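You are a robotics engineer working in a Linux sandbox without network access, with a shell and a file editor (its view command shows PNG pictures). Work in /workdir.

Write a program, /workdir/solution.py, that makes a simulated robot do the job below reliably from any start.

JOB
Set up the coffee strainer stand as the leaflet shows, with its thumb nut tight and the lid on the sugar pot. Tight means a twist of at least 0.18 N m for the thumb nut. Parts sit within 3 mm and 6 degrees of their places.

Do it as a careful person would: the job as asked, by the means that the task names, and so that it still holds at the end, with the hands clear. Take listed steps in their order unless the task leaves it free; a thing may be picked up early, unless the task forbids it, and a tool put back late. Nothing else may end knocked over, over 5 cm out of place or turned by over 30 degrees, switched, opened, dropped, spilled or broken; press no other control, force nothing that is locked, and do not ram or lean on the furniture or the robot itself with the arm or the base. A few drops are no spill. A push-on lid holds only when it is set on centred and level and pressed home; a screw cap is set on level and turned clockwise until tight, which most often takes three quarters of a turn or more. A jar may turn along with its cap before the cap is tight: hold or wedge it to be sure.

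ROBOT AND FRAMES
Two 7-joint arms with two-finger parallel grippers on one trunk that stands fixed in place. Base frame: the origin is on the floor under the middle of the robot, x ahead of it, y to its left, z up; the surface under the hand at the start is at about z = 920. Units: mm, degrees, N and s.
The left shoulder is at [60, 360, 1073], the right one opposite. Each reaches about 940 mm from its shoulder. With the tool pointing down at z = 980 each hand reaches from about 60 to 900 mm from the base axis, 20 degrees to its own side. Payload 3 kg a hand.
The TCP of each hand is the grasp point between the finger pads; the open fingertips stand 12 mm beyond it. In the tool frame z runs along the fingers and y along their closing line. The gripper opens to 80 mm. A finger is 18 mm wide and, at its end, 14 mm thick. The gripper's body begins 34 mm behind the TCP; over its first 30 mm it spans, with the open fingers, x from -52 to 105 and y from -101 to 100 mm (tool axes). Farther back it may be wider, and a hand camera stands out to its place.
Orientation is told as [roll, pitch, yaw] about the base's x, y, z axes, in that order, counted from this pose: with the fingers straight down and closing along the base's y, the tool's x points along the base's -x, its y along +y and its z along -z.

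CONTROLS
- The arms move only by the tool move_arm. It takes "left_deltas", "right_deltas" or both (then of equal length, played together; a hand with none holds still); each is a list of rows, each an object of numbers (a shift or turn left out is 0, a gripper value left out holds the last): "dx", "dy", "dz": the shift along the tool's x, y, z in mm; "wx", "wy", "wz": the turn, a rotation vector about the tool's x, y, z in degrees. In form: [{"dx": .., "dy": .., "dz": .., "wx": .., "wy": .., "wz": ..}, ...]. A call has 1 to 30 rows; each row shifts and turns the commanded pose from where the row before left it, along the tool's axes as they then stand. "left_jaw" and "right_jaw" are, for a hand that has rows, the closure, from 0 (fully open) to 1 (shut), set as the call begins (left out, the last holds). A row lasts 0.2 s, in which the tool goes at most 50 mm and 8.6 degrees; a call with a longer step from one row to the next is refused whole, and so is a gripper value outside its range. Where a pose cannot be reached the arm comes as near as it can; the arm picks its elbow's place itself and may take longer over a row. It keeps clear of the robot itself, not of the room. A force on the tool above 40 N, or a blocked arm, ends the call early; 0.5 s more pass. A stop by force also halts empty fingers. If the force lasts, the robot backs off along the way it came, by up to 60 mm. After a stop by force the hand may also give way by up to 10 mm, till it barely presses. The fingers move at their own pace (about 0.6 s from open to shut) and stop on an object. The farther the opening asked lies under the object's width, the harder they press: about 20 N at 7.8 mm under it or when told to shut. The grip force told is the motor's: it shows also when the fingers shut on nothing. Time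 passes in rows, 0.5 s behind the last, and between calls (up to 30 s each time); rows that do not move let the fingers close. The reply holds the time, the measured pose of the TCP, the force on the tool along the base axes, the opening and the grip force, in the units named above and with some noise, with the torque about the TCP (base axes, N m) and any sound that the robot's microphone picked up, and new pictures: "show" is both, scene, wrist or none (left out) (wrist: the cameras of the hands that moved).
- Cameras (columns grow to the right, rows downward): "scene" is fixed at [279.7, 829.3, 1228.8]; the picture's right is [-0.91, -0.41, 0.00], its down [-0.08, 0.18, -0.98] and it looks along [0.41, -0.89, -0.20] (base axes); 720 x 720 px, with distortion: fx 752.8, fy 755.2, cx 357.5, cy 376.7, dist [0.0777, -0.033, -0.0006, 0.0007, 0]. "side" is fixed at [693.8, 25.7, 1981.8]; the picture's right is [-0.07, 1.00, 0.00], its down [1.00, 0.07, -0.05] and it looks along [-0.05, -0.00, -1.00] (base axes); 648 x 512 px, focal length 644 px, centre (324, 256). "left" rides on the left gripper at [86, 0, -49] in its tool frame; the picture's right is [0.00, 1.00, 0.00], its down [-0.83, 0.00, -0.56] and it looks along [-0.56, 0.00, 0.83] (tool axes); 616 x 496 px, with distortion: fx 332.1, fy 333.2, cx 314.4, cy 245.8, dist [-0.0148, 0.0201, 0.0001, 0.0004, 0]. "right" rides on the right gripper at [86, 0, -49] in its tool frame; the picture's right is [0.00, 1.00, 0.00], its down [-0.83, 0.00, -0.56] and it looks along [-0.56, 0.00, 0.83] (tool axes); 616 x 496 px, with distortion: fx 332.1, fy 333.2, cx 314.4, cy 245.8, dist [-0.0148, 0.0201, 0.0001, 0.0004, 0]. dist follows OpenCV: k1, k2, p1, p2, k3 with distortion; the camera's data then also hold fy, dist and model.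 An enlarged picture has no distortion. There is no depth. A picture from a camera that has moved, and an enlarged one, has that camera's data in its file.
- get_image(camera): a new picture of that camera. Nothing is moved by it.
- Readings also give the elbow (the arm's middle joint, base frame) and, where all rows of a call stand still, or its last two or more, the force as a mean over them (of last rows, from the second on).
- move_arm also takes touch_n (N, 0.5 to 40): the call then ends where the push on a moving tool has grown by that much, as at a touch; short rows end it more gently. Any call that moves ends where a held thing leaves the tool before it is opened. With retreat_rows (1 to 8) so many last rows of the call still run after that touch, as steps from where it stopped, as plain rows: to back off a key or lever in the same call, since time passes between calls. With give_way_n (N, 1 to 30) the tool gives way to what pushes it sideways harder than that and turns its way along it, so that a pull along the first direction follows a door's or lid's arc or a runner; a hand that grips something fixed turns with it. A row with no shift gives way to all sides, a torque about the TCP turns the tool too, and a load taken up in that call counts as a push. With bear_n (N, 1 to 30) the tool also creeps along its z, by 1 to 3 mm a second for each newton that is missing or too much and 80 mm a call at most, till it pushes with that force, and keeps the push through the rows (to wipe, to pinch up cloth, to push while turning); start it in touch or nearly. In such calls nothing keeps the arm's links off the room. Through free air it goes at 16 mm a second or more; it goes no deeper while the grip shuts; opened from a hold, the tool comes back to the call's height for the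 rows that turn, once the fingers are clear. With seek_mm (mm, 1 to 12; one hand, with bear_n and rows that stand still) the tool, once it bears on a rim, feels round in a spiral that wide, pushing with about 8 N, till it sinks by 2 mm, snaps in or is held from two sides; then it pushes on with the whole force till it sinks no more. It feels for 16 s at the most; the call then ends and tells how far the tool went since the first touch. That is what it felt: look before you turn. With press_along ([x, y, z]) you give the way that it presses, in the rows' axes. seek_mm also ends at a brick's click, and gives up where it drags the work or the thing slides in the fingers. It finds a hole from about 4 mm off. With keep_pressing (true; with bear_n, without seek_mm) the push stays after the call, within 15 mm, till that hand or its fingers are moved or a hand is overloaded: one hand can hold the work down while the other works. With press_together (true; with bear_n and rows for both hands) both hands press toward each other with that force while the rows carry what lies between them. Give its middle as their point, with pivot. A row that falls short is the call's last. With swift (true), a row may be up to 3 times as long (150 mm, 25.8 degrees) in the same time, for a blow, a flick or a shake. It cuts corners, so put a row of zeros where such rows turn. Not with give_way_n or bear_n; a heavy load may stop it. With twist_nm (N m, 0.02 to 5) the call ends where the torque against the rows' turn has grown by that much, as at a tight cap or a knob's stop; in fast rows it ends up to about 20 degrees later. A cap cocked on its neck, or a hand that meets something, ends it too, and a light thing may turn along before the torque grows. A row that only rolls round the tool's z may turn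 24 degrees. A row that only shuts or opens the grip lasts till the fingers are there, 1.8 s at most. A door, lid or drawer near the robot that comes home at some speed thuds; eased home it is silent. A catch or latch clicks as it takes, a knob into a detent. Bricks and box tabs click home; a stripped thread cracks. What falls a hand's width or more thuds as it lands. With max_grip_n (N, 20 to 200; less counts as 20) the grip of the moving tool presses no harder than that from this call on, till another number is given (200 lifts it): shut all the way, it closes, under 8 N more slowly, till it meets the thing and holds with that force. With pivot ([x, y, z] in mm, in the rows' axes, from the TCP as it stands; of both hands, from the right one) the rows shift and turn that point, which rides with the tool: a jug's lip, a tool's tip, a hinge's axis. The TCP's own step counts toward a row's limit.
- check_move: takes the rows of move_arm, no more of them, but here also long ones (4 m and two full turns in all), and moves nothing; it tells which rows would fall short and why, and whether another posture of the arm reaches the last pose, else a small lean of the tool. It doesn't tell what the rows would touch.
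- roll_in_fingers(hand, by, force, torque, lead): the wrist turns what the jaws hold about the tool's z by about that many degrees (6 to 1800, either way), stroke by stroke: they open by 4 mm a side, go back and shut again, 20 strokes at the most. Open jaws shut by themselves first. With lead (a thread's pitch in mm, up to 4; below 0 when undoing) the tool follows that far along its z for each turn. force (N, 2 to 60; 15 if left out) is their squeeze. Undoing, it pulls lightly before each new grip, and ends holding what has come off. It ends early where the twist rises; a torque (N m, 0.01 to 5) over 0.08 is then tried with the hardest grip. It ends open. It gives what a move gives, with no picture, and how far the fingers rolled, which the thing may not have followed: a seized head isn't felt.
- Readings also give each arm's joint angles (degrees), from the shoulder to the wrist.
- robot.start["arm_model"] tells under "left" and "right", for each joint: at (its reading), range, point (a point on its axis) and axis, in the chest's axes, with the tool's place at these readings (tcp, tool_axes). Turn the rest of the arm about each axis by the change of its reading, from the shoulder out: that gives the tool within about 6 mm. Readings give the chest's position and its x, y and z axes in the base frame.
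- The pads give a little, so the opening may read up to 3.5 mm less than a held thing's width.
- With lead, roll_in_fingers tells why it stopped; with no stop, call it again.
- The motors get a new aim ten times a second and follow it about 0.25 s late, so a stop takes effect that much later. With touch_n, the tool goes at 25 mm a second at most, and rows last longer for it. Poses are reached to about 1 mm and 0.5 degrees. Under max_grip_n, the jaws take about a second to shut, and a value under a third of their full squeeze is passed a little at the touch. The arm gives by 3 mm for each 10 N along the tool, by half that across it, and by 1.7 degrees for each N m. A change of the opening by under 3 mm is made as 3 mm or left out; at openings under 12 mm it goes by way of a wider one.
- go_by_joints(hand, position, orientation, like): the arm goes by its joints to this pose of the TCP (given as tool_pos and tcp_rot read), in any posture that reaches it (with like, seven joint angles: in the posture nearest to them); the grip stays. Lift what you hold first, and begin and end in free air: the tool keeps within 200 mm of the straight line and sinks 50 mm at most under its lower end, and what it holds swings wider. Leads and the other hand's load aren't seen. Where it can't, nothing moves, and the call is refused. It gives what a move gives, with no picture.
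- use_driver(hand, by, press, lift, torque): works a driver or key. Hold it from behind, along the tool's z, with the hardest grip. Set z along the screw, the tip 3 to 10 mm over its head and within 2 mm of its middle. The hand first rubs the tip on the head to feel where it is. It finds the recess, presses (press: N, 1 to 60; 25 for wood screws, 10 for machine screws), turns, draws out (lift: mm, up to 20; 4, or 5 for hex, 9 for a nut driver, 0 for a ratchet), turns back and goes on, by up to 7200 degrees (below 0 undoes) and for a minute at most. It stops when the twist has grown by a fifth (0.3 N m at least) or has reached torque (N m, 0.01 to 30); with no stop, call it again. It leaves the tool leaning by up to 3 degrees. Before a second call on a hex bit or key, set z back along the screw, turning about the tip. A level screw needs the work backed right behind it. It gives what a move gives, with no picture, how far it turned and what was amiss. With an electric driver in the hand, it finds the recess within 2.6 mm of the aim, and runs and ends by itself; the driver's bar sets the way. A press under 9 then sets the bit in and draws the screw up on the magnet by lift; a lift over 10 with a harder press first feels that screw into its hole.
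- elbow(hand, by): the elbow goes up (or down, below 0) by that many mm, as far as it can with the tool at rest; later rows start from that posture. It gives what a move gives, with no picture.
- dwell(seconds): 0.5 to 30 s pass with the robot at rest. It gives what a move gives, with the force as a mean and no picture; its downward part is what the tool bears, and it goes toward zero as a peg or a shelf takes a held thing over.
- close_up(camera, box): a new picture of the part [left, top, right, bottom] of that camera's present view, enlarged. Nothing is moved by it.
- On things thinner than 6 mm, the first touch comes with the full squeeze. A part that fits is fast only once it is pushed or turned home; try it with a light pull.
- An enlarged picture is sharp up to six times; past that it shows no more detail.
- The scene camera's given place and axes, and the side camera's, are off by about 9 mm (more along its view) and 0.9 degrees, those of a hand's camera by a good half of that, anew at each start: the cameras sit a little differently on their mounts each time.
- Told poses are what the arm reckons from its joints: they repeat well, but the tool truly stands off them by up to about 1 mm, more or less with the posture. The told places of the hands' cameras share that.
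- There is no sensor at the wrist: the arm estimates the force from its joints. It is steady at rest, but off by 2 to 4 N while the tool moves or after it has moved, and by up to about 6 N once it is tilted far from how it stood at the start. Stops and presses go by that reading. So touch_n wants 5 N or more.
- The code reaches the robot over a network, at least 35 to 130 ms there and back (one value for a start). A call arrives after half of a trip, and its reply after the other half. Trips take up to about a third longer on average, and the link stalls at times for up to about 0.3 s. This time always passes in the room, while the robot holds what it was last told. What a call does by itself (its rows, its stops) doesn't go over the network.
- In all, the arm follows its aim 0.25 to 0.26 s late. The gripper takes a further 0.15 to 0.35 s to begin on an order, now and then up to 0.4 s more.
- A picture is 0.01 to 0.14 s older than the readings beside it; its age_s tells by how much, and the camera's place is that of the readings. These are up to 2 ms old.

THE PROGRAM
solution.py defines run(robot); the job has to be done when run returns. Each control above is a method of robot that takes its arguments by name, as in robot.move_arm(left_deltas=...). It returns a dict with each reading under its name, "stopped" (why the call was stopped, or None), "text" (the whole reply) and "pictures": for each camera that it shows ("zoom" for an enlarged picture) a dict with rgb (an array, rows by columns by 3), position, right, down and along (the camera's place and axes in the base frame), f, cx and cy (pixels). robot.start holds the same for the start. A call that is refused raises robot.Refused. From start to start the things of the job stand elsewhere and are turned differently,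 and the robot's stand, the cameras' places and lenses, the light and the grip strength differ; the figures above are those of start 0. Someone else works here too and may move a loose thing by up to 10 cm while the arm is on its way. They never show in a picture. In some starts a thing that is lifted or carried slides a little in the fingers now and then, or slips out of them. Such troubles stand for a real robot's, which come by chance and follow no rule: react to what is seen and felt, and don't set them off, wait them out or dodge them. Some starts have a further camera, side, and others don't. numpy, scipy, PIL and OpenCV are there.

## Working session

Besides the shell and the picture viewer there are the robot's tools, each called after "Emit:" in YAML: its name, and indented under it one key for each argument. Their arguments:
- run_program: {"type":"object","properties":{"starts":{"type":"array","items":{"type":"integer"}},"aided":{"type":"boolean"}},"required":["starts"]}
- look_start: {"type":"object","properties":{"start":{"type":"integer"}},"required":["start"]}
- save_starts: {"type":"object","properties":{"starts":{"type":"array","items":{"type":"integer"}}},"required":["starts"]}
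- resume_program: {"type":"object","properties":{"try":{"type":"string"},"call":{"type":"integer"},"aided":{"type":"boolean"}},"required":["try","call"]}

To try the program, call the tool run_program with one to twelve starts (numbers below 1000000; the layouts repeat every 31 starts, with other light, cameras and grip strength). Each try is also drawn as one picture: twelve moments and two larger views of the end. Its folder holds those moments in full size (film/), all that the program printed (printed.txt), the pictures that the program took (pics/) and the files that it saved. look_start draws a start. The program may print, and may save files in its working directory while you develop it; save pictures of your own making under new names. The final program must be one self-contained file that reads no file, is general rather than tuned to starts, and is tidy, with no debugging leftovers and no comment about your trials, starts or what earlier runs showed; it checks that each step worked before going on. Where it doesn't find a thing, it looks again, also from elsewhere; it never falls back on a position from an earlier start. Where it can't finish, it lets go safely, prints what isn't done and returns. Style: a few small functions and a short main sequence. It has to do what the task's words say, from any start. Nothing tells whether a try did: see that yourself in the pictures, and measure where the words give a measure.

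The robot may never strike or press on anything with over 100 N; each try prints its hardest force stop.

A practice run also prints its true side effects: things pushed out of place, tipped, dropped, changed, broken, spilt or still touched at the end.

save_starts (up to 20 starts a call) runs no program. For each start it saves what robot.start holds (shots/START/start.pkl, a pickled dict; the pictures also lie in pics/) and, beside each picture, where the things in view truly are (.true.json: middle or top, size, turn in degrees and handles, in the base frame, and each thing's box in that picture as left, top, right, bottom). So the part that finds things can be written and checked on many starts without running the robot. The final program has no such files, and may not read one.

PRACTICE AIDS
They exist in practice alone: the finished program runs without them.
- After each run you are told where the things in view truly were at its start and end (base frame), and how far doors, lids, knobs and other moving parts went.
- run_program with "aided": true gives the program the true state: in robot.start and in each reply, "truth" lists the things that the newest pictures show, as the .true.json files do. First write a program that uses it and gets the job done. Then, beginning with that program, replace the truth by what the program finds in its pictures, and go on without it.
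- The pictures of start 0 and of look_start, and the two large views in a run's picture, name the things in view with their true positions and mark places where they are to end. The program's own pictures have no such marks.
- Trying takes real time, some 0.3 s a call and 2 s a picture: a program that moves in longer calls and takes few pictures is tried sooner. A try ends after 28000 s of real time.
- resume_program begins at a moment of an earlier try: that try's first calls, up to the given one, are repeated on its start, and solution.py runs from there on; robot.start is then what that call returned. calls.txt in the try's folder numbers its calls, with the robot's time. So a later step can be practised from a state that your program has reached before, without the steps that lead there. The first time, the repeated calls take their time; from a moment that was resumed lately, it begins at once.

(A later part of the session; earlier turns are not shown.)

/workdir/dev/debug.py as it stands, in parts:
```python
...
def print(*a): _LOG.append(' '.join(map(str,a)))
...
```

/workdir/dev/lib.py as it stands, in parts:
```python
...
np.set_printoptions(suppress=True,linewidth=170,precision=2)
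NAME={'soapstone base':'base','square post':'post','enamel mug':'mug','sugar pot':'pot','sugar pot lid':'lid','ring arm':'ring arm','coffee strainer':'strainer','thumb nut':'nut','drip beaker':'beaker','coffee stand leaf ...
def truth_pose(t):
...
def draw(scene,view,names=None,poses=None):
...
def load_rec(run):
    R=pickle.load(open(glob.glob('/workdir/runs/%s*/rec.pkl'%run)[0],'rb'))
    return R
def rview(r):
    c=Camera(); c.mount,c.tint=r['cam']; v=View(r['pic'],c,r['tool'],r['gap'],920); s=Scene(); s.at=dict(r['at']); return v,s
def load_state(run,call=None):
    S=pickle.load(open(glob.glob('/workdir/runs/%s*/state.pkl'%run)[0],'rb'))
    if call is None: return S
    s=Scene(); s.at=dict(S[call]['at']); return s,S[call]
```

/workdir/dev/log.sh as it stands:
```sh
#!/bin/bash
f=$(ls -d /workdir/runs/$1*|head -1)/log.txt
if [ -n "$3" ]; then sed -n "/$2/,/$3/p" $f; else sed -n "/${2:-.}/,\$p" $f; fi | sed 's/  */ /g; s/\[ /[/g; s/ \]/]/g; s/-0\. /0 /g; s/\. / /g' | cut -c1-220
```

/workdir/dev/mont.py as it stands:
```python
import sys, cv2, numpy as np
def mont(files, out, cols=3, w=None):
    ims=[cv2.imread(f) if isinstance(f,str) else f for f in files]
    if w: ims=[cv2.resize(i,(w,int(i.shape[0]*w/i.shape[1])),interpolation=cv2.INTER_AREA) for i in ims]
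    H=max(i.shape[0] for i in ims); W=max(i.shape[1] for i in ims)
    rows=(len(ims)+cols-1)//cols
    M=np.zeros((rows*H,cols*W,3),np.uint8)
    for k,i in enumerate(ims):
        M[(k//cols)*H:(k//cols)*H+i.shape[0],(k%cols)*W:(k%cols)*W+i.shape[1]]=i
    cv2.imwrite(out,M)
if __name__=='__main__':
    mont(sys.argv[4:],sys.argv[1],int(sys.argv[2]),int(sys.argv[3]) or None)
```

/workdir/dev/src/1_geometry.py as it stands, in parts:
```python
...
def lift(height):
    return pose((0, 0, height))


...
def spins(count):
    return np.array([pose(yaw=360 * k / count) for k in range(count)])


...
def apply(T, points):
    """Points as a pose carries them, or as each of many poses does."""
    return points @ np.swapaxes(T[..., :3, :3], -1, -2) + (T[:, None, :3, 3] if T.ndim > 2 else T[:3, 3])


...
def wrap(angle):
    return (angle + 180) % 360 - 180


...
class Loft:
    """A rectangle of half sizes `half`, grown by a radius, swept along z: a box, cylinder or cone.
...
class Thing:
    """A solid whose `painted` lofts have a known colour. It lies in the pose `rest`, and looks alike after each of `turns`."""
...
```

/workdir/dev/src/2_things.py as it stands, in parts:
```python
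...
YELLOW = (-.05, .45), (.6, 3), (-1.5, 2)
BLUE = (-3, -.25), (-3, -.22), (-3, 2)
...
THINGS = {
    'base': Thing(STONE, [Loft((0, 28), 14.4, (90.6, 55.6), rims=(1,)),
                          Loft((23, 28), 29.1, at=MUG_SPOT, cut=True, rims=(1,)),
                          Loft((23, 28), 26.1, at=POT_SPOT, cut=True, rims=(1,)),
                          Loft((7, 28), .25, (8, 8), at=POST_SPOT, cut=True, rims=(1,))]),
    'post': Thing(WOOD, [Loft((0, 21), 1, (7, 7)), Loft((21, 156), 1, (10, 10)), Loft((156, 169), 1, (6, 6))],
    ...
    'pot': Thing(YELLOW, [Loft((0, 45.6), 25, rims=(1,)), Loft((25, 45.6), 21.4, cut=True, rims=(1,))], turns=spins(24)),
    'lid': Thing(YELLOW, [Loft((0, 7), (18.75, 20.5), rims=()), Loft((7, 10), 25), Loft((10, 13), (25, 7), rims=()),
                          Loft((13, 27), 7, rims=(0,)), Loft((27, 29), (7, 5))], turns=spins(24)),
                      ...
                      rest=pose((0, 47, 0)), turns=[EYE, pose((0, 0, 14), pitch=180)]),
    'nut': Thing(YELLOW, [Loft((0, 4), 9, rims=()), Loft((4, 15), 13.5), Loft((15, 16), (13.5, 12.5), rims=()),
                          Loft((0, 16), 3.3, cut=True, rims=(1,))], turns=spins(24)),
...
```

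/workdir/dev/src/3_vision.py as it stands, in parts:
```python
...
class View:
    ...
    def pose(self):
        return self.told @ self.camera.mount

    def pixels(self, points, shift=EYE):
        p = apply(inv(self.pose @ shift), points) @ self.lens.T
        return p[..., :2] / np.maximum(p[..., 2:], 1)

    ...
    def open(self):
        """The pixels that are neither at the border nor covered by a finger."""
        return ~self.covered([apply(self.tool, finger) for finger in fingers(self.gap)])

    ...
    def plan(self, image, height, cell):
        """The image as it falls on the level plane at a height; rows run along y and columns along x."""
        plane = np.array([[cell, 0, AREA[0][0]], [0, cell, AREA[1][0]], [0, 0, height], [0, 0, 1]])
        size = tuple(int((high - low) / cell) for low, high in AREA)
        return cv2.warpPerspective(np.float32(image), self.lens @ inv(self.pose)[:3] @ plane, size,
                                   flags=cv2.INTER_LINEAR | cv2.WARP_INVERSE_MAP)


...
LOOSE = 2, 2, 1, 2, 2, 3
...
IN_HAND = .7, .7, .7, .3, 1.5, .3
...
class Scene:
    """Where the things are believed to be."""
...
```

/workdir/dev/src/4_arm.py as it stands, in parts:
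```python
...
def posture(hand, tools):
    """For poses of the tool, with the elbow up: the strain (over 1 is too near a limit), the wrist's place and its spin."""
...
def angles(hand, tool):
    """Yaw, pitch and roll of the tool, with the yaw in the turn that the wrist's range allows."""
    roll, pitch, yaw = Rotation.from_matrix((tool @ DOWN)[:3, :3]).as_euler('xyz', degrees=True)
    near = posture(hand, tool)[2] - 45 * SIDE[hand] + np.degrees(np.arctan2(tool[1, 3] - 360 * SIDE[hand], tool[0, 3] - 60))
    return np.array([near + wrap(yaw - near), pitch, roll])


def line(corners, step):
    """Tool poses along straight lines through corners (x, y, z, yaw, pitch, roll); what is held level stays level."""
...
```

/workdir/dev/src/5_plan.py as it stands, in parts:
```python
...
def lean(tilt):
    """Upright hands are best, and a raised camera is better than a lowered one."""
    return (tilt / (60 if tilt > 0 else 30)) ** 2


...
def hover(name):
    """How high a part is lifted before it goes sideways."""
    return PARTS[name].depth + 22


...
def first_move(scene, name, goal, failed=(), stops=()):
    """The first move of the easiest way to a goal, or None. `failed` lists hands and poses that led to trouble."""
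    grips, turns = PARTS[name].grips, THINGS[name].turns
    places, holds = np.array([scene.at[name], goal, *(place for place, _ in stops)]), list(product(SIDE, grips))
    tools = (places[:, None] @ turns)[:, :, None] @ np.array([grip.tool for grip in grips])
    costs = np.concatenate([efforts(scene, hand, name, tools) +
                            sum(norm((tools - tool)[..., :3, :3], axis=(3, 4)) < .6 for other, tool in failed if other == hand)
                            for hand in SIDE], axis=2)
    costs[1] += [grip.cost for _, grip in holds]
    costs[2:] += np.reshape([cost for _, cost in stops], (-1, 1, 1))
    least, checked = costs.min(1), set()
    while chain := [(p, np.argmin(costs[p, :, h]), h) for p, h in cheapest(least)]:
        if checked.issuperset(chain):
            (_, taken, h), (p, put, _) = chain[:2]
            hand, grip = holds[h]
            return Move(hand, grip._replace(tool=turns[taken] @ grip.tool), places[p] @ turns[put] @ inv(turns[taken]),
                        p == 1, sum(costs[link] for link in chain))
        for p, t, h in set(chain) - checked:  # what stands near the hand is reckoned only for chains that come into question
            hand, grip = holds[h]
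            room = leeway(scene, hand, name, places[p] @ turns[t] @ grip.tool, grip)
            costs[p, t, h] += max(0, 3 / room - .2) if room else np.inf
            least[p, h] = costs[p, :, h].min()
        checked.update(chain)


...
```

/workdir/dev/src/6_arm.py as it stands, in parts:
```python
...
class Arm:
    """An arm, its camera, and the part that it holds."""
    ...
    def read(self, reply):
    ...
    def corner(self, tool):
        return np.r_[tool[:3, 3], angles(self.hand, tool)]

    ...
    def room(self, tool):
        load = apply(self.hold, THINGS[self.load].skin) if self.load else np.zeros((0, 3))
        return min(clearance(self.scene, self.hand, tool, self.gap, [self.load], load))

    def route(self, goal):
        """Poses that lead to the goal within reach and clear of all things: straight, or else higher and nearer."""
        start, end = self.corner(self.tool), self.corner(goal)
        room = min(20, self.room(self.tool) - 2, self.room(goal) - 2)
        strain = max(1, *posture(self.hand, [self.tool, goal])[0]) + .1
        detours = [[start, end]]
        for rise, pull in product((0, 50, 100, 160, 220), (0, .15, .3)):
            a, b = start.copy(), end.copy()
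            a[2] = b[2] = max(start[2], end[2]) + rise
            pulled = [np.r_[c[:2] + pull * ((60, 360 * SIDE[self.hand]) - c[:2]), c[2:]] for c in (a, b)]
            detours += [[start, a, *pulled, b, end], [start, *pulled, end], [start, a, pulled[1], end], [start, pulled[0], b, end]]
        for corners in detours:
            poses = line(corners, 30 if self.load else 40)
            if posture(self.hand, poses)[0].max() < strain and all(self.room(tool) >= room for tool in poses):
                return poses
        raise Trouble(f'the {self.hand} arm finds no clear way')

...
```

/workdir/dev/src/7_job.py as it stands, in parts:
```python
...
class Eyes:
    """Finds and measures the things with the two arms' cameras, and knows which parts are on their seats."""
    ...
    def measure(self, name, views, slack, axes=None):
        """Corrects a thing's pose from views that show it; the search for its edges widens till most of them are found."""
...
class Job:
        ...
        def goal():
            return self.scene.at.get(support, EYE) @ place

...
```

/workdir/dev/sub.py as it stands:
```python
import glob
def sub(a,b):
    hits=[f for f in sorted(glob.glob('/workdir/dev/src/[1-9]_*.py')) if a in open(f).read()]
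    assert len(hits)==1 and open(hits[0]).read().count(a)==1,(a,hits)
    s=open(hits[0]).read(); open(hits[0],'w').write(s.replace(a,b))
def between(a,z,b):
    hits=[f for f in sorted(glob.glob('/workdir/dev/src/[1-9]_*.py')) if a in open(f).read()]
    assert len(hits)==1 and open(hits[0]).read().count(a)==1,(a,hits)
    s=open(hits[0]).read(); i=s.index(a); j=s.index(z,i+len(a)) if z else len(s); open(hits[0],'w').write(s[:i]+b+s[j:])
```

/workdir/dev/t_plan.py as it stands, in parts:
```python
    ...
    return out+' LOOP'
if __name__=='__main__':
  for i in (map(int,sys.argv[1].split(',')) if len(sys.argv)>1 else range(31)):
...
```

```bash
cd /workdir; dev/log.sh 030_start50 "717 s, call 379" | sed -n '6,48p' | grep -v "base \[\|mug \[\|pot \[0\|lid \[0" | cut -c1-170; echo;  dev/log.sh 030_start51 "do nut" | head -64 | grep -v "base \[\|mug \[\|pot \[0\|lid \[0" | cut -c1-170
```

```text
 v128 nut [0.8] at [507.8 65.3 921.2] moved [-0.8 -1.1 0.2 0 0 -0.] err [-1.1 -1.8 1.2] tilt 1 0
 aim 4 [-0.9 -0.1 0.5] q [31.6, 9.1, -1.5, 128.4, 21.0, 45.1, -105.1]
 v129 nut [0.68, 0.7, 0.81] at [506.4 63.9 949.2] moved [-1 -1.7 -1.9 3.3 -1.4 -0.] err [-1.8 -4.7 -0.8] tilt 4 1
[740 s, call 396] put 
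 v130 nut [0.9] at [799.8 113.7 1135.2] moved [0.4 0.3 0.1 -0.1 -0.2 -0.] err [4.5 -1.3 -0.8] tilt 2 6
 v130 post [0.82] at [804.1 113.5 929.] moved [0.1 0.2 -0.1 0 0 -0.] err [-0.3 -1.1 2.] tilt 2 2
 v131 nut [0.97] at [799.8 115 1118.2] moved [0.1 -0.3 -0.2 0 -0.1 0.] err [4.6 -1.9 -0.8] tilt 2 5
 v131 post [0.88] at [804.2 113.3 928.7] moved [0.1 -0.2 -0.3 0 0 -0.] err [-0.2 -1.3 1.7] tilt 2 2
 aim 4 [-0.3 0.1 -0.1] q [30.7, 30.9, -16.5, 72.9, 7.7, 57.8, 0.1]
 call 405 STOP ['stopped in row 11 (left hand): touch'] [795.2, 114.8, 1128.4] [-0.3, -0.3, 1.9] 26.2
 v132 nut [0.92] at [800.1 113.9 1110.3] moved [-0.1 0 0.1 0 0.1 0.] err [4.9 -2.1 -0.7] tilt 2 6
 v133 nut [0.95] at [799.3 114.5 1116.9] moved [0.2 0.1 -0.1 -0.1 -0.2 -0.] err [4.1 -2.4 -0.1] tilt 1 5
 v133 post [0.91] at [804.5 113.1 928.9] moved [0.2 -0.2 0.1 0 0 -0.] err [0.1 -1.4 1.8] tilt 2 2
 aim 4 [-0.4 -0.4 0.4] q [30.6, 31.1, -16.3, 72.5, 7.4, 58.2, 0.3]
 call 415 STOP ['stopped in row 7 (left hand): touch'] [792.2, 114.7, 1116.8] [-0.6, 0.6, 1.9] 26.2
 !! [779 s, call 416] the nut is not where it should be
 v134 nut [0.18, 0.24, 0.24] at [797.3 114 1098.6] moved [0 0 0 0 0 0.] err [4 -2 -1.4] tilt 2 28
Trouble: the nut is not where it should be.
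[779 s, call 416] do recover
 call 419 STOP ['stopped in row 17 (left hand): touch'] [507.7, 65.9, 939.7] [0.3, -0.4, 0.9] 26.2
 v141* post [0.84] at [804.3 113 928.5] moved [-0.2 -0.1 -0.4 0.2 0.9 -0.2] err [0.2 -0.9 1.4] tilt 1 1
 v141* ring arm [0.84] at [802.9 113 1084.2] moved [2.5 -0.6 0 0.2 1 0.4] err [-0.6 -0.6 -0.1] tilt 5 5
 inspect {'post': [1.4, 1.7], 'mug': [0.7, 1.0], 'pot': [1.4, 0.1], 'lid': [1.4, 0.1], 'ring arm': [0.5, 4.8]} 5
[840 s, call 441] do nut
[840 s, call 441] carry ('nut', 'left', 'post', 1.38, [-149.0, -28.0, -3.0], [-45.0, -30.0, 0.0], [802.0, 113.0, 1104.0])
 v142 nut [0.76] at [503.8 61.5 921.] moved [-2.3 -1.4 0 0.1 0.3 0.] err [-0.3 -1 1.] tilt 4 0
 v143 nut [0.68, 0.81] at [503.2 61.4 920.9] moved [-0.6 -0.1 -0.1 -0.1 -0.6 -0.] err [-1 -1.1 0.9] tilt 4 0
 v144 nut [0.66, 0.65, 0.69] at [503.1 60.6 921.] moved [-0.1 -0.8 0.1 0 0 -0.] err [-1.1 -1.9 1.] tilt 4 0
 v145 nut [0.83] at [503 60.8 921.3] moved [0 0.2 0.3 0 0 -0.] err [-1.1 -1.7 1.2] tilt 4 0
 aim 4 [-0.1 0.3 0.] q [-5.8, 20.2, 35.2, 116.1, 11.9, 64.5, -127.2]
 v146 nut [0.89] at [503.1 60.7 951.7] moved [-0.4 -0.5 0.4 -1 1.5 0.1] err [-0.8 -1.7 1.7] tilt 3 2
[863 s, call 458] put 
 v147 nut [0.95] at [802.5 112.9 1133.4] moved [-0.2 -0.5 -0.7 0.4 0.4 0.] err [0.5 -2.2 1.4] tilt 0 2
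 v147 post [0.89] at [804.7 112.7 928.8] moved [0.5 -0.3 0.3 0 0 -0.] err [0.7 -1.2 1.7] tilt 1 1
 v148 nut [0.97] at [802.5 113.1 1117.5] moved [0.4 0.2 0.2 0.2 0.2 0.] err [1.5 -1.9 1.5] tilt 0 2
 v148 post [0.76] at [804.8 112.9 928.8] moved [0.1 0.2 0 0 0 0.] err [0.8 -1 1.8] tilt 1 1
 aim 4 [-0.3 -1 0.6] q [3.8, 28.4, 16.1, 79.9, 8.2, 46.6, -32.7]
 v149 nut [0.97] at [802.4 113.5 1104.] moved [-0.2 0 -0.3 1.5 1.6 0.] err [1.6 -2.6 1.] tilt 2 1
 v152* post [0.86] at [804.3 113.3 928.6] moved [-0.6 0.1 -0.2 -0.1 -0.5 -0.6] err [-0.5 -1.3 1.5] tilt 1 1

[607 s, call 313] do nut
[607 s, call 313] carry ('nut', 'left', 'post', 0.43, [45.0, 15.0, 0.0], [-171.0, 16.0, 0.0], [769.0, 149.0, 1102.0])
 v103 nut [0.92] at [659.6 283.1 919.9] moved [0.3 0.4 0 0 0 -0.] err [-0.4 1.1 -0.1] tilt 0 0
 v104 nut [0.89] at [659.3 282.6 919.9] moved [-0.3 -0.5 0 0 0 -0.] err [-0.7 0.6 -0.1] tilt 0 0
 v105 nut [0.94] at [659.4 282.6 919.9] moved [0.1 0 0.1 0 0 -0.] err [-0.6 0.6 -0.1] tilt 0 0
 v106 nut [0.88] at [659.7 282.8 920.] moved [0.3 0.1 0.1 0 0 -0.] err [-0.3 0.8 -0.] tilt 0 0
 aim 4 [0.1 -0.2 0.5] q [-15.5, 25.1, 22.1, 105.5, 2.3, 60.5, 49.1]
 v107 nut [0.93] at [659.3 283.2 949.5] moved [-0.6 0.4 -0.5 -1.6 1.6 0.] err [0.5 0.4 -0.5] tilt 2 0
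[627 s, call 330] put 
 !! [627 s, call 330] the left arm finds no clear way
Trouble: the left arm finds no clear way.
[627 s, call 330] do recover
 v114* post [0.89] at [773.7 149.2 925.9] moved [0.2 -0.4 -0.1 -0.1 0 -0.3] err [-0.5 0.3 -1.1] tilt 1 1
 v114* ring arm [0.88] at [770.6 149.4 1083.1] moved [0.1 0 -0.1 -0.1 0 0.] err [-0.7 0.3 -0.8] tilt 6 6
 inspect {'post': [0.3, 2.4], 'mug': [0.9, 1.0], 'pot': [0.5, 0.3], 'lid': [0.8, 0.3], 'ring arm': [1.3, 4.9]} 5
[682 s, call 355] do nut
[682 s, call 355] carry ('nut', 'left', 'post', 0.57, [-89.0, -16.0, -1.0], [-6.0, -16.0, 0.0], [770.0, 149.0, 1102.0])
 v115 nut [0.77] at [658.9 282.4 919.8] moved [-0.6 -0.7 0 0.1 0.1 -0.] err [-0.9 -0.4 -0.2] tilt 2 0
 v116 nut [0.78] at [658.9 281.8 919.7] moved [0 -0.6 -0.1 0 0 -0.] err [-0.9 -1 -0.3] tilt 2 0
 v117 nut [0.94] at [658.7 281.3 919.7] moved [-0.1 -0.5 0 0 0 0.] err [-1.1 -1.5 -0.3] tilt 2 0
 v118 nut [0.7, 0.76] at [658.7 279.9 920.] moved [0 -1.4 0.3 0 0 -0.] err [-1.1 -2.9 0.] tilt 2 0
 aim 4 [0.1 0.4 0.3] q [-42.7, 28.3, 49.8, 114.7, -6.8, 46.5, -81.0]
 v119 nut [0.68, 0.76] at [658.5 277.7 949.4] moved [0.1 -1.4 -0.3 3.2 -0.3 -0.1] err [-0.3 -3.6 -1.6] tilt 2 1
[703 s, call 372] put 
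 v120 nut [0.89] at [769.3 149.9 1132.2] moved [-0.2 0.1 0.5 0.2 1.2 0.] err [4.3 -1.1 -0.8] tilt 0 3
 v120 post [0.92] at [774.4 149 925.9] moved [0.8 -0.2 0 0 0 0.1] err [0.3 0.1 -1.1] tilt 1 1
 v121 nut [0.87] at [769.7 148.7 1114.7] moved [0 -0.1 -0.2 0.1 0.2 0.] err [3.5 -1.3 -1.3] tilt 1 4
 v121 post [0.92] at [774.6 148.6 925.9] moved [0.2 -0.3 -0.1 0 0 0.1] err [0.5 -0.2 -1.2] tilt 1 1
 aim 4 [-0.2 0 -0.3] q [-11.3, 25.3, 35.4, 86.6, -23.3, 53.4, 23.6]
 call 381 STOP ['stopped in row 9 (left hand): touch'] [765.8, 149.2, 1125.2] [-1.1, -2.4, 0.8] 25.9
 v122 nut [0.74, 0.82] at [771 148.7 1108.4] moved [1.2 -0.1 -0.6 0 -1.5 0.] err [4.6 -0.3 -1.6] tilt 3 9
 v123 nut [0.81] at [771.4 148.6 1115.1] moved [0.4 -0.2 0 -0.1 -1 0.] err [4.1 -1.4 -1.9] tilt 2 7
 v123 post [0.93] at [774.8 148.7 926.1] moved [0.2 0 0.2 0 0 0.] err [0.7 -0.2 -1.] tilt 1 2
 aim 4 [0.1 -0.1 0.1] q [-10.6, 26.7, 35.3, 83.3, -22.1, 57.9, 22.1]
 call 391 STOP ['stopped in row 8 (left hand): touch'] [765.5, 146.9, 1124.6] [0.7, -1.9, 2.9] 25.9
 v124 nut [0.59, 0.68, 0.73] at [772.7 146.4 1107.9] moved [2.4 0 0.3 -0.6 -6.1 -0.] err [5.6 -0.6 -2.2] tilt 8 14
 v125 nut [0.63, 0.66, 0.66] at [770.3 147.9 1115.1] moved [-0.1 0 -0.8 -0.1 -0.5 -0.] err [5.1 -1.1 -2.9] tilt 2 7
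 v125 post [0.96] at [775.2 148.6 926.3] moved [0.4 0 0.2 0 0 0.] err [0.1 -0.2 -0.8] tilt 1 1
 aim 4 [-0.3 0.2 -0.1] q [-7.1, 30.0, 32.9, 75.6, -19.5, 67.4, 19.8]
 call 401 STOP ['stopped in row 7 (left hand): touch'] [766.1, 146.2, 1124.3] [0.0, -2.8, -1.0] 25.9
 v126 nut [0.79] at [772.1 145.7 1107.] moved [0.7 -0.1 0.8 -0.2 -1.5 0.] err [5.6 -0.2 -3.] tilt 4 11
 v127 nut [0.72, 0.72, 0.72] at [770.9 149.1 1115.7] moved [0.4 0.3 0 -0.1 -0.7 0.] err [5.6 -0.8 -3.3] tilt 2 9
 v127 post [0.87] at [775.3 148.5 926.1] moved [0.1 -0.1 -0.2 0 0 0.] err [0.2 -0.3 -0.9] tilt 1 1
 aim 4 [-0.4 0 0.5] q [-4.5, 31.4, 30.5, 72.0, -18.2, 71.3, 19.2]
 v128 nut [0.43, 0.57, 0.3] at [770.4 147.6 1095.] moved [0.9 -0.4 -1.1 -0.2 -2.6 -0.] err [5.8 -0.4 -6.] tilt 4 24
 v129 nut [0.54, 0.59, 0.85] at [775.4 147.8 1116.1] moved [3.6 -1 1 -1.9 -14 0.] err [7.2 -0.9 -5.2] tilt 16 22
 v129 post [0.95] at [775.6 148.4 926.] moved [0.3 -0.1 -0.1 0 0 0.] err [-0.5 -0.4 -1.] tilt 1 0
 call 418 STOP ['left hand out of reach, approached as far as the arm can: row 1 (row 1: the arm is stretched; short by 4.0 mm and 1.0 degrees)'] [764.7, 149.6, 1131.8] [
 aim 4 [-2.5 0.7 -1.] q [8.8, 52.5, 23.1, 29.9, -16.7, 104.4, 14.7]
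 call 420 STOP ['the left tool went since the first touch: [-1.0, -0.4, -5.2]', 'stopped in row 2 (left hand): it sank and bears again, or is held from two sides'] [763.4
 v130 nut [0.79] at [768.8 149.5 1098.6] moved [0.1 0.1 0.1 0 0 -0.] err [6.3 -1.4 -6.4] tilt 4 10
 call 424 STOP ['left hand out of reach, approached as far as the arm can: row 3 (row 3: the arm is stretched; short by 10.0 mm and 0.0 degrees)'] [763.8, 150.2, 1136.3] 
 v133* post [0.88] at [774.1 148.7 926.2] moved [-1.5 0.4 0 -0.3 -0.2 0.5] err [-1.3 0.3 -0.9] tilt 2 1
 v133* ring arm [0.82] at [771.4 149 1083.5] moved [0.7 -0.3 0.3 0.1 0.1 0.2] err [-0.9 -0.3 -0.3] tilt 6 6
 !! [821 s, call 431] the nut is not where it should be
 v133* nut [0.2, 0.2, 0.22] at [771.5 148.8 1102.] moved [0 0 0 0 0 0.] err [14.4 -1.2 3.] tilt 1 31
Trouble: the nut is not where it should be.
[821 s, call 431] do recover
```

```bash
cd /workdir; cat > dev/show.py <<'E'
exec(open('/workdir/dev/lib.py').read())
# usage: show.py RUN name halfwidth_mm k1 k2 ...
R=load_rec(sys.argv[1]); n=sys.argv[2]; hw=float(sys.argv[3]); ims=[]
for k in map(int,sys.argv[4:]):
    v,s=rview(R[k])
    for f in R[k]['fits']: s.at[f[0]]=f[2]
    t=R[k]['truth'].get(n); mid=apply(s.at[n],(THINGS[n].low+THINGS[n].high)/2) if n in s.at else np.array(t['centre'])
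    im=draw(s,v,[n]) if n in s.at else draw(Scene(),v); c=(v.pixels(mid)*2).astype(int)
    w=min(490,int(2*hw*v.lens[0,0]/norm(mid-v.pose[:3,3]))); c=c.clip(0,1200)
    im=cv2.copyMakeBorder(im,800,800,800,800,0)[c[1]+800-w:c[1]+800+w,c[0]+800-w:c[0]+800+w]; ims.append(cv2.resize(im,(330,330),interpolation=cv2.INTER_AREA))
ims+=[ims[0]*0]*(-len(ims)%4 if len(ims)>4 else 0)
cv2.imwrite('/workdir/dev/m.png',np.vstack([np.hstack(ims[i:i+4]) for i in range(0,len(ims),4)]))
E
rm -f dev/m.png; python3 dev/show.py 030_start51 nut 24 106 107 117 118 119 121 124 133
```

```text
(no output)
```

View /workdir/dev/m.png

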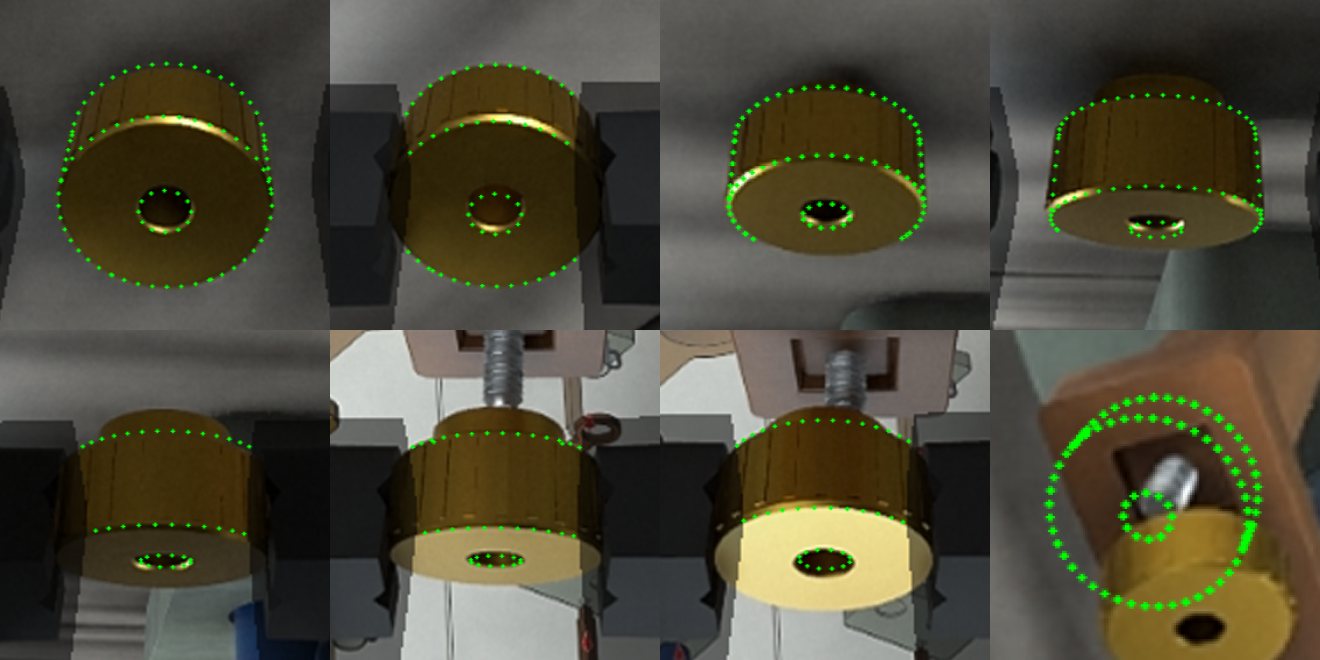

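```bash
cd /workdir; cat > /tmp/s.py <<'E'
exec(open('/workdir/dev/lib.py').read())
for f in sorted(glob.glob('runs/030*/rec.pkl')):
    R=pickle.load(open(f,'rb')); out=[]
    for r in R:
        t=r['truth']
        if all(n in t for n in ('nut','post','ring arm')) and t['nut']['centre'][2]==1105:
            o=(int(wrap(t['nut']['yaw']-t['post']['yaw'])),int((t['ring arm']['yaw']-t['post']['yaw']+45)%90-45),t['nut']['centre'][:2])
            if not out or o!=out[-1]: out.append(o)
    print(f[5:16],out)
R=load_rec('030_start51'); r=R[107]; v,s=rview(r)
for f in r['fits']: s.at[f[0]]=f[2]
class Rb: start={'left_tcp_rot':[0,0,0],'left_tool_pos':[0,0,0],'left_finger_gap':26,'left_wrist_torque':0,'left_joint angles':0}
a=Arm(Rb,'left',s); a.tool=r['tool']; a.load='nut'; a.hold=inv(a.tool)@s.at['nut']
sc,_=load_state('030_start51',313); m=plan(sc,'nut'); goal=lift(hover('nut'))@m.goal@inv(a.hold)
print(a.corner(a.tool),a.corner(goal),a.room(a.tool),a.room(goal),posture('left',[a.tool,goal])[0])
start,end=a.corner(a.tool),a.corner(goal)
for rise,pull in product((0,50,100),(0,.15,.3)):
    A,B=start.copy(),end.copy(); A[2]=B[2]=max(start[2],end[2])+rise
    pulled=[np.r_[c[:2]+pull*((60,360)-c[:2]),c[2:]] for c in (A,B)]
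    print(rise,pull,[(round(posture('left',P)[0].max(),2),round(min(a.room(t) for t in P))) for P in (line(c,30) for c in [[start, A, *pulled, B, end], [start, *pulled, end], [start, A, pulled[1], end], [start, pulled[0], B, end]])])
E
python3 /tmp/s.py | sed 's/np.float64//g'
```

```text
030_start44 [(105, -2, [747.0, 46.0]), (106, -2, [747.0, 46.0]), (106, -1, [746.0, 46.0])]
030_start45 [(-128, -1, [778.0, 129.0]), (-128, 0, [778.0, 129.0]), (-128, 0, [777.0, 129.0])]
030_start46 [(-81, -2, [800.0, 125.0]), (-80, -1, [803.0, 125.0]), (-81, -2, [801.0, 124.0]), (-81, -2, [801.0, 125.0])]
030_start48 [(102, -1, [793.0, 129.0]), (101, -1, [793.0, 129.0])]
030_start49 [(-50, 0, [771.0, 52.0]), (-50, 0, [772.0, 52.0]), (-50, 0, [770.0, 50.0]), (-50, 0, [770.0, 52.0])]
030_start50 []
030_start51 []
030_start59 [(-161, 0, [860.0, 165.0]), (-161, 0, [861.0, 165.0]), (-162, -1, [859.0, 165.0]), (-162, -1, [858.0, 165.0])]
[660.5 283.5 966.6  45.   14.6   0. ] [ 768.47  149.86 1149.23 -171.22   14.07    0.17] 22.364289405846044 21.992070267355757 [0.   0.46]
0 0 [((0.72), 16), ((0.72), 16), ((0.72), 16), ((0.72), 16)]
0 0.15 [((0.46), 16), ((0.46), 15), ((0.46), 16), ((0.46), 15)]
0 0.3 [((0.46), 16), ((0.46), 17), ((0.46), 16), ((0.46), 17)]
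50 0 [((0.98), 17), ((0.98), 17), ((0.98), 17), ((0.98), 17)]
50 0.15 [((0.7), 17), ((0.46), 15), ((0.61), 17), ((0.7), 15)]
50 0.3 [((0.7), 17), ((0.46), 17), ((0.46), 17), ((0.7), 17)]
100 0 [((1.27), 17), ((1.27), 17), ((1.27), 17), ((1.27), 17)]
100 0.15 [((0.97), 17), ((0.46), 15), ((0.92), 17), ((0.97), 15)]
100 0.3 [((0.97), 17), ((0.46), 16), ((0.71), 17), ((0.97), 16)]
```

```bash
cd /workdir; cat > dev/t_chain.py <<'E'
exec(open('/workdir/dev/lib.py').read())
MID={'base':(0,0,14),'post':(0,0,92),'mug':(11,0,29),'pot':(0,0,22.8),'lid':(0,0,14.5),'ring arm':(0,-47,7),'nut':(0,0,8),'strainer':(34.5,0,-20.5)}
def chains(n,pat='runs/030*'):
    out=[]
    for f in sorted(glob.glob(pat+'/rec.pkl')):
        R=pickle.load(open(f,'rb')); c=[]
        for k,r in enumerate(R):
            fs=[x for x in r['fits'] if x[0]==n]
            if fs and tuple(fs[0][3])!=LOOSE and n in r['truth'] and (r['load']==n or not r['load']) and len(c)<7: c.append((k,r,fs[0],*rview(r)))
            elif c: out.append((f[5:16],c)); c=[]
    return out
def replay(n,C):
    for tag,c in C:
        if len(c)<6: continue
        e=Eyes.__new__(Eyes); e.seated=[]; T=c[0][2][1]; row=[]; prev=None
        for k,r,f,v,s in c:
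            e.scene=s
            if r['load']: T=r['tool']@inv(prev)@T if prev is not None else T
            if r['load'] and not was: T=r['tool']@inv(prev)@T0
            s.at[n]=T
            try: e.measure(n,[v],IN_HAND if r['load'] else f[3],f[4])
            except Trouble: row.append('X')
            T=T0=s.at[n]; prev=r['tool']; was=r['load']
            row.append(str(np.round(r['tool'][:3,:3].T@(apply(T,np.array(MID[n],float))-r['truth'][n]['centre']),1)).replace('  ',' ').replace('[ ','['))
        print(tag[4:],c[0][0],round(angles(r['hand'],r['tool'])[1]),*row[2:])
if __name__=='__main__':
    C=chains('nut'); replay('nut',C); print()
    THINGS['nut']=Thing(YELLOW, [Loft((0, 4), 9, rims=(0,)), Loft((4, 15), 13.5), Loft((15, 16), (13.5, 12.5), rims=(1,)),
                          Loft((0, 16), 3.3, cut=True, rims=(1,))], turns=spins(24))
    replay('nut',C)
E
python3 dev/t_chain.py
```

```text
start44 75 17 [1.4 0.4 0.2] [1.2 0.3 0.2] [-0.2 0.2 0.5] [-1.7 -0.8 -0.5] [-2.2 -0.7 -0.2]
start45 77 28 [-0.4 -0.7 -0.2] [-0.4 -0.5 -0.3] [-1.5 -0.2 -0.1] [-1.3 -0.1 -0.2] [-1.2 -0.1 0. ]
start46 77 26 [-0.2 -0.3 -0.2] [-0.2 -0.3 -0.3] [0.1 0.1 -0.2] [-0.5 0.1 -0.2] [-0.2 0.9 0.1]
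start48 83 27 [0.2 -0.1 -0.1] [0.3 -0.5 0. ] [0.9 -0.8 0.5] [0.4 -0.8 0.4] [-0.8 -1.3 0.3]
start49 69 25 [-0.2 -0.5 -0.3] [-0.3 -0.4 -0.5] [-0.7 -0.6 -0.9] [-0.5 -0.7 0.2] [0.2 -0.2 -0.1]
start50 125 -20 [-1.  0. -0.8] [-2.3 -0.1 -0.6] [-4.6 0.6 1.9] [-4.1 -0.1 2.3] [-4.3 -0.7 2.4]
start50 142 -29 [-2.2 1. -0. ] [-2.2 0.9 -0.3] [-2.3 1. -0.8] [-2.4 -1.1 -0.2] [-2.9 -0.3 -0.1]
start51 115 -20 [-1.4 -1.1 0.7] [-2.8 -1.1 0.8] [-3.4 -1.  2.1] [-3.9 -0.9 2.1] [-3. -1.1 2.4]
start51 123 -7 [-4.4 -0.6 4. ] [-4.8 0.4 4.1] [-4.9 -0.1 4.3] [-4.7 0.3 6.9] [-6.6 -0.1 6.1]
start59 157 -30 [-1.2 -0.3 0.2] [-2. -0.1 0.3] [-3.2 0.1 0.3] [-2.1 0.6 1.2] [-2.5 0.4 1. ]

start44 75 17 [1.4 0.4 0.1] [1.4 0.3 0.1] [-0.2 0.2 0.8] [-1.7 -0.8 -0.5] [-2.1 -0.7 -0.2]
start45 77 28 [-0.3 -0.7 -0.2] [0.7 -0.5 -1. ] [-0.6 -0.1 -0.9] [-0.5 -0.1 -0.8] [-0.6 -0.1 -0.4]
start46 77 26 [-0.1 -0.3 -0.2] [-0.2 -0.3 -0.3] [0.6 0.1 -0.4] [-0.2 0. -0.3] [-0.2 0.9 0.2]
start48 83 27 [0.2 -0.1 -0.1] [0.7 -0.6 -0.2] [1.7 -0.8 0.1] [1.6 -0.7 -0.2] [0.5 -1.1 -0.4]
start49 69 25 [-0.2 -0.5 -0.3] [0.4 -0.3 -0.9] [0. -0.5 -1.3] [-0.1 -0.7 0. ] [0.4 -0. -0.2]
start50 125 -20 [-0.4 -0. -1.1] [-0.2 0. -1. ] [-2.5 0.7 0.6] [-1.7 -0.3 1. ] [-1.9 -1.  1. ]
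start50 142 -29 [-2.2 1.4 0.5] [-2.  1. -0.5] [-1.8 1. -1. ] [-1.5 -1.1 -0.6] [-1.9 -0.4 -0.7]
start51 115 -20 [-0.4 -1.1 0.3] [-0.6 -1.1 0.3] [-1. -0.8 1.3] [-1.7 -0.5 1.1] [-0.7 -0.8 1.3]
start51 123 -7 [-0.3 -0.6 0.7] [-0.6 0.3 0.3] [-0.5 -0.2 0.5] [-1.6 0.2 1.5] [-1.8 0.1 1.3]
start59 157 -30 [-0.1 -0.2 -0.4] [-0.1 -0. -0.5] [-0.8 0.3 -0.7] [0.1 0.9 0.3] [-0.2 0.4 0.1]
```

```bash
cd /workdir; cat > /tmp/e.py <<'E'
from sub import *
sub("""[Loft((0, 4), 9, rims=()), Loft((4, 15), 13.5), Loft((15, 16), (13.5, 12.5), rims=()),""","""[Loft((0, 4), 9, rims=(0,)), Loft((4, 15), 13.5), Loft((15, 16), (13.5, 12.5), rims=(1,)),""")
sub("Loft((0, 7), (18.75, 20.5), rims=())","Loft((0, 7), (18.75, 20.5), rims=(0,))")
sub("(60 if tilt > 0 else 30)) ** 2","(60 if tilt > 0 else 18)) ** 2")
sub("""                            sum(norm((tools - tool)[..., :3, :3], axis=(3, 4)) < .6 for other, tool in failed if other == hand)
""","""                            sum(norm((tools - tool)[..., :3, :3], axis=(3, 4)) < .6 for other, tool in failed if other == hand) / 3
""")
sub("""        room = min(20, self.room(self.tool) - 2, self.room(goal) - 2)
""","""        room = min(self.room(self.tool), self.room(goal)) - 2
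""")
sub("""        for corners in detours:
""","""        for margin, corners in product((20, 12, 5), detours):
""")
sub("all(self.room(tool) >= room for tool in poses)","all(self.room(tool) >= min(room, margin) for tool in poses)")
E
PYTHONPATH=dev python3 /tmp/e.py
cat > /tmp/s.py <<'E'
exec(open('/workdir/dev/t_chain.py').read().split("if __name__")[0])
C=chains('pot'); replay('pot',C); print()
THINGS['pot']=Thing(YELLOW, [Loft((0, 45.6), 25), Loft((25, 45.6), 21.4, cut=True, rims=(1,))], turns=spins(24))
replay('pot',C); print()
C=chains('mug'); replay('mug',C); print()
L=THINGS['mug'].painted; L[0]=Loft((0,58),28); THINGS['mug']=Thing(BLUE,L); replay('mug',C)
E
python3 /tmp/s.py
```

```text
start44 42 0 [-0.4 0.5 0.1] [-0.5 0.4 0. ] [-1.4 0.1 0.4] [-1.3 1.  0.7] [-1.3 1.2 0.1]
start45 44 15 [-0.6 -0.6 -0.2] [-0.2 -0.9 -0.1] [-0. -0.7 -0. ] [0.7 -0.8 -0.4] [-0. -0.9 -0.1]
start46 44 15 [0.3 0.3 0.2] [0.3 0.4 0.3] [0.3 0.8 -0.1] [-1.1 1.1 -0.3] [-1.  1.4 -0.1]
start48 50 16 [0.3 -0.6 0.6] [0.2 -0.9 0.7] [0.7 -0.6 0.2] [0.1 -0.5 0.3] [0.2 -1.4 0. ]
start49 36 0 [1.1 0.5 0.2] [1.1 0.4 0.1] [0. 0.4 0. ] [-0.2 -0.9 -0.2] [0.1 -0.7 -0.3]
start50 49 16 [-0.2 -0.8 -0.2] [-0. -0.6 -0. ] [0.8 -0.7 -0.5] [-0.9 0.6 -0.8] [-1.3 1.1 -0.3]
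start51 54 15 [-1.3 -1.2 -0.5] [-1.2 -1. -0.2] [-1.9 -0.8 -0.1] [-0.5 -1.5 0.8] [-1. -1.8 0.1]
start59 86 35 [-0.4 1.6 0.2] [-0.6 1.5 0.3] [-0.4 1.5 0.2] [-1.3 0.4 0.2] [-1.2 0.4 -0.1]

start44 42 0 [-0.4 0.5 0. ] [-0.6 0.4 0. ] [-1.8 0.1 0.6] [-2.  0.9 1. ] [-2.  1.1 0.4]
start45 44 15 [-0.7 -0.6 -0.1] [-0.3 -0.9 -0. ] [-0.6 -0.7 0.1] [0.2 -0.7 -0.3] [-0.3 -0.8 -0. ]
start46 44 15 [0.2 0.3 0.2] [0.2 0.4 0.3] [-0.  0.8 -0.2] [-1.3 1. -0.5] [-1.  1.4 -0.4]
start48 50 16 [0.2 -0.6 0.6] [0.2 -0.9 0.7] [0.5 -0.6 0.2] [0. -0.5 0.2] [0.3 -1.4 -0. ]
start49 36 0 [0.9 0.5 0.2] [0.2 0.4 -0.2] [-0.8 0.5 -0.3] [-0.8 -0.9 -0.7] [-0.5 -0.6 -0.8]
start50 49 16 [-0.2 -0.8 -0.3] [-0.1 -0.6 -0. ] [0.6 -0.6 -1. ] [-1.  0.7 -0.9] [-1.2 1.1 -0.3]
start51 54 15 [-1.4 -1.2 -0.4] [-1.3 -1. -0.1] [-2.4 -0.8 0. ] [-0.8 -1.4 0.8] [-1.4 -1.8 0.2]
start59 86 35 [-0.4 1.6 0.2] [-0.6 1.5 0.3] [-0.5 1.5 0.1] [-1.4 0.5 0.1] [-1.3 0.4 -0.2]

start44 31 15 [0.6 0.8 0.3] [0.5 0.8 0.2] [0.2 0.3 -0.1] [-0.7 -0.4 0.5] [-0.8 -1.4 -0.2]
start45 33 16 [-1.1 -0.5 -0.6] [-1.1 -0.3 -0.7] [-1.1 0.1 -0.4] [-0.9 -0.4 -0.1] [-1.1 0.2 -0.2]
start46 33 15 [-0.5 0.3 0. ] [-0.4 0.  0.2] [-0.4 0.1 0.5] [-0.5 0.6 0. ] [-1.1 0.7 -0.2]
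start48 39 26 [-0.6 0.6 0. ] [-0.4 0.2 0. ] [-1.2 0.3 -0.2] [-0.5 0.3 0.7] [0.4 -0.6 0.4]
start49 25 15 [-1.4 0.4 -0.4] [-1.5 0.5 -0.6] [-1.3 0.8 -0.7] [-0.1 0.2 0.3] [-0.7 1.  0.3]
start50 38 35 [0.2 -0.7 -0.1] [0.1 -0.6 -0.1] [-0.4 -0.4 -0. ] [-2.2 1.4 -0.7] [-1.7 1.6 -1.8]
start51 43 15 [0.2 0.1 0.3] [-0.1 0.1 0.4] [-0.6 0.7 0.6] [-1.5 0.3 0.6] [-1.6 0.  0.2]
start59 75 -16 [-0.3 -0.7 0. ] [-0.4 -0.3 -0. ] [-0.7 -1.1 -0.7] [-0.4 -0.7 -0.5] [-0.1 -1.1 0. ]

start44 31 15 [0.5 0.8 0.3] [0.5 0.8 0.2] [-0.1 0.3 -0.1] [-1.3 -0.3 0.5] [-1.2 -1.5 -0.2]
start45 33 16 [-1.2 -0.4 -0.6] [-1.2 -0.3 -0.7] [-1.3 0.1 -0.4] [-1. -0.4 -0.1] [-1.3 0.2 -0.1]
start46 33 15 [-0.5 0.3 0. ] [-0.5 0.  0.2] [-0.7 0.1 0.5] [-0.9 0.6 0.1] [-1.5 0.7 -0.1]
start48 39 26 [-0.6 0.6 0. ] [-0.5 0.2 0. ] [-1.4 0.3 -0.2] [-0.5 0.3 0.6] [0.3 -0.6 0.3]
start49 25 15 [-1.5 0.4 -0.4] [-1.5 0.5 -0.6] [-1.6 0.8 -0.6] [-0.4 0.2 0.4] [-1.1 1.  0.4]
start50 38 35 [0.2 -0.7 -0.1] [0.1 -0.6 -0.2] [-0.6 -0.4 -0.1] [-1.6 1.3 -0.9] [-1.1 1.4 -2. ]
start51 43 15 [0.1 0.1 0.3] [-0.2 0.1 0.4] [-0.9 0.7 0.7] [-1.9 0.3 0.7] [-1.9 0.  0.3]
start59 75 -16 [-0.3 -0.7 0. ] [-0.5 -0.3 -0. ] [-1.8 -0.6 -0.1] [-1.7 -0.6 0.2] [-1.2 -1.1 0.7]
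```

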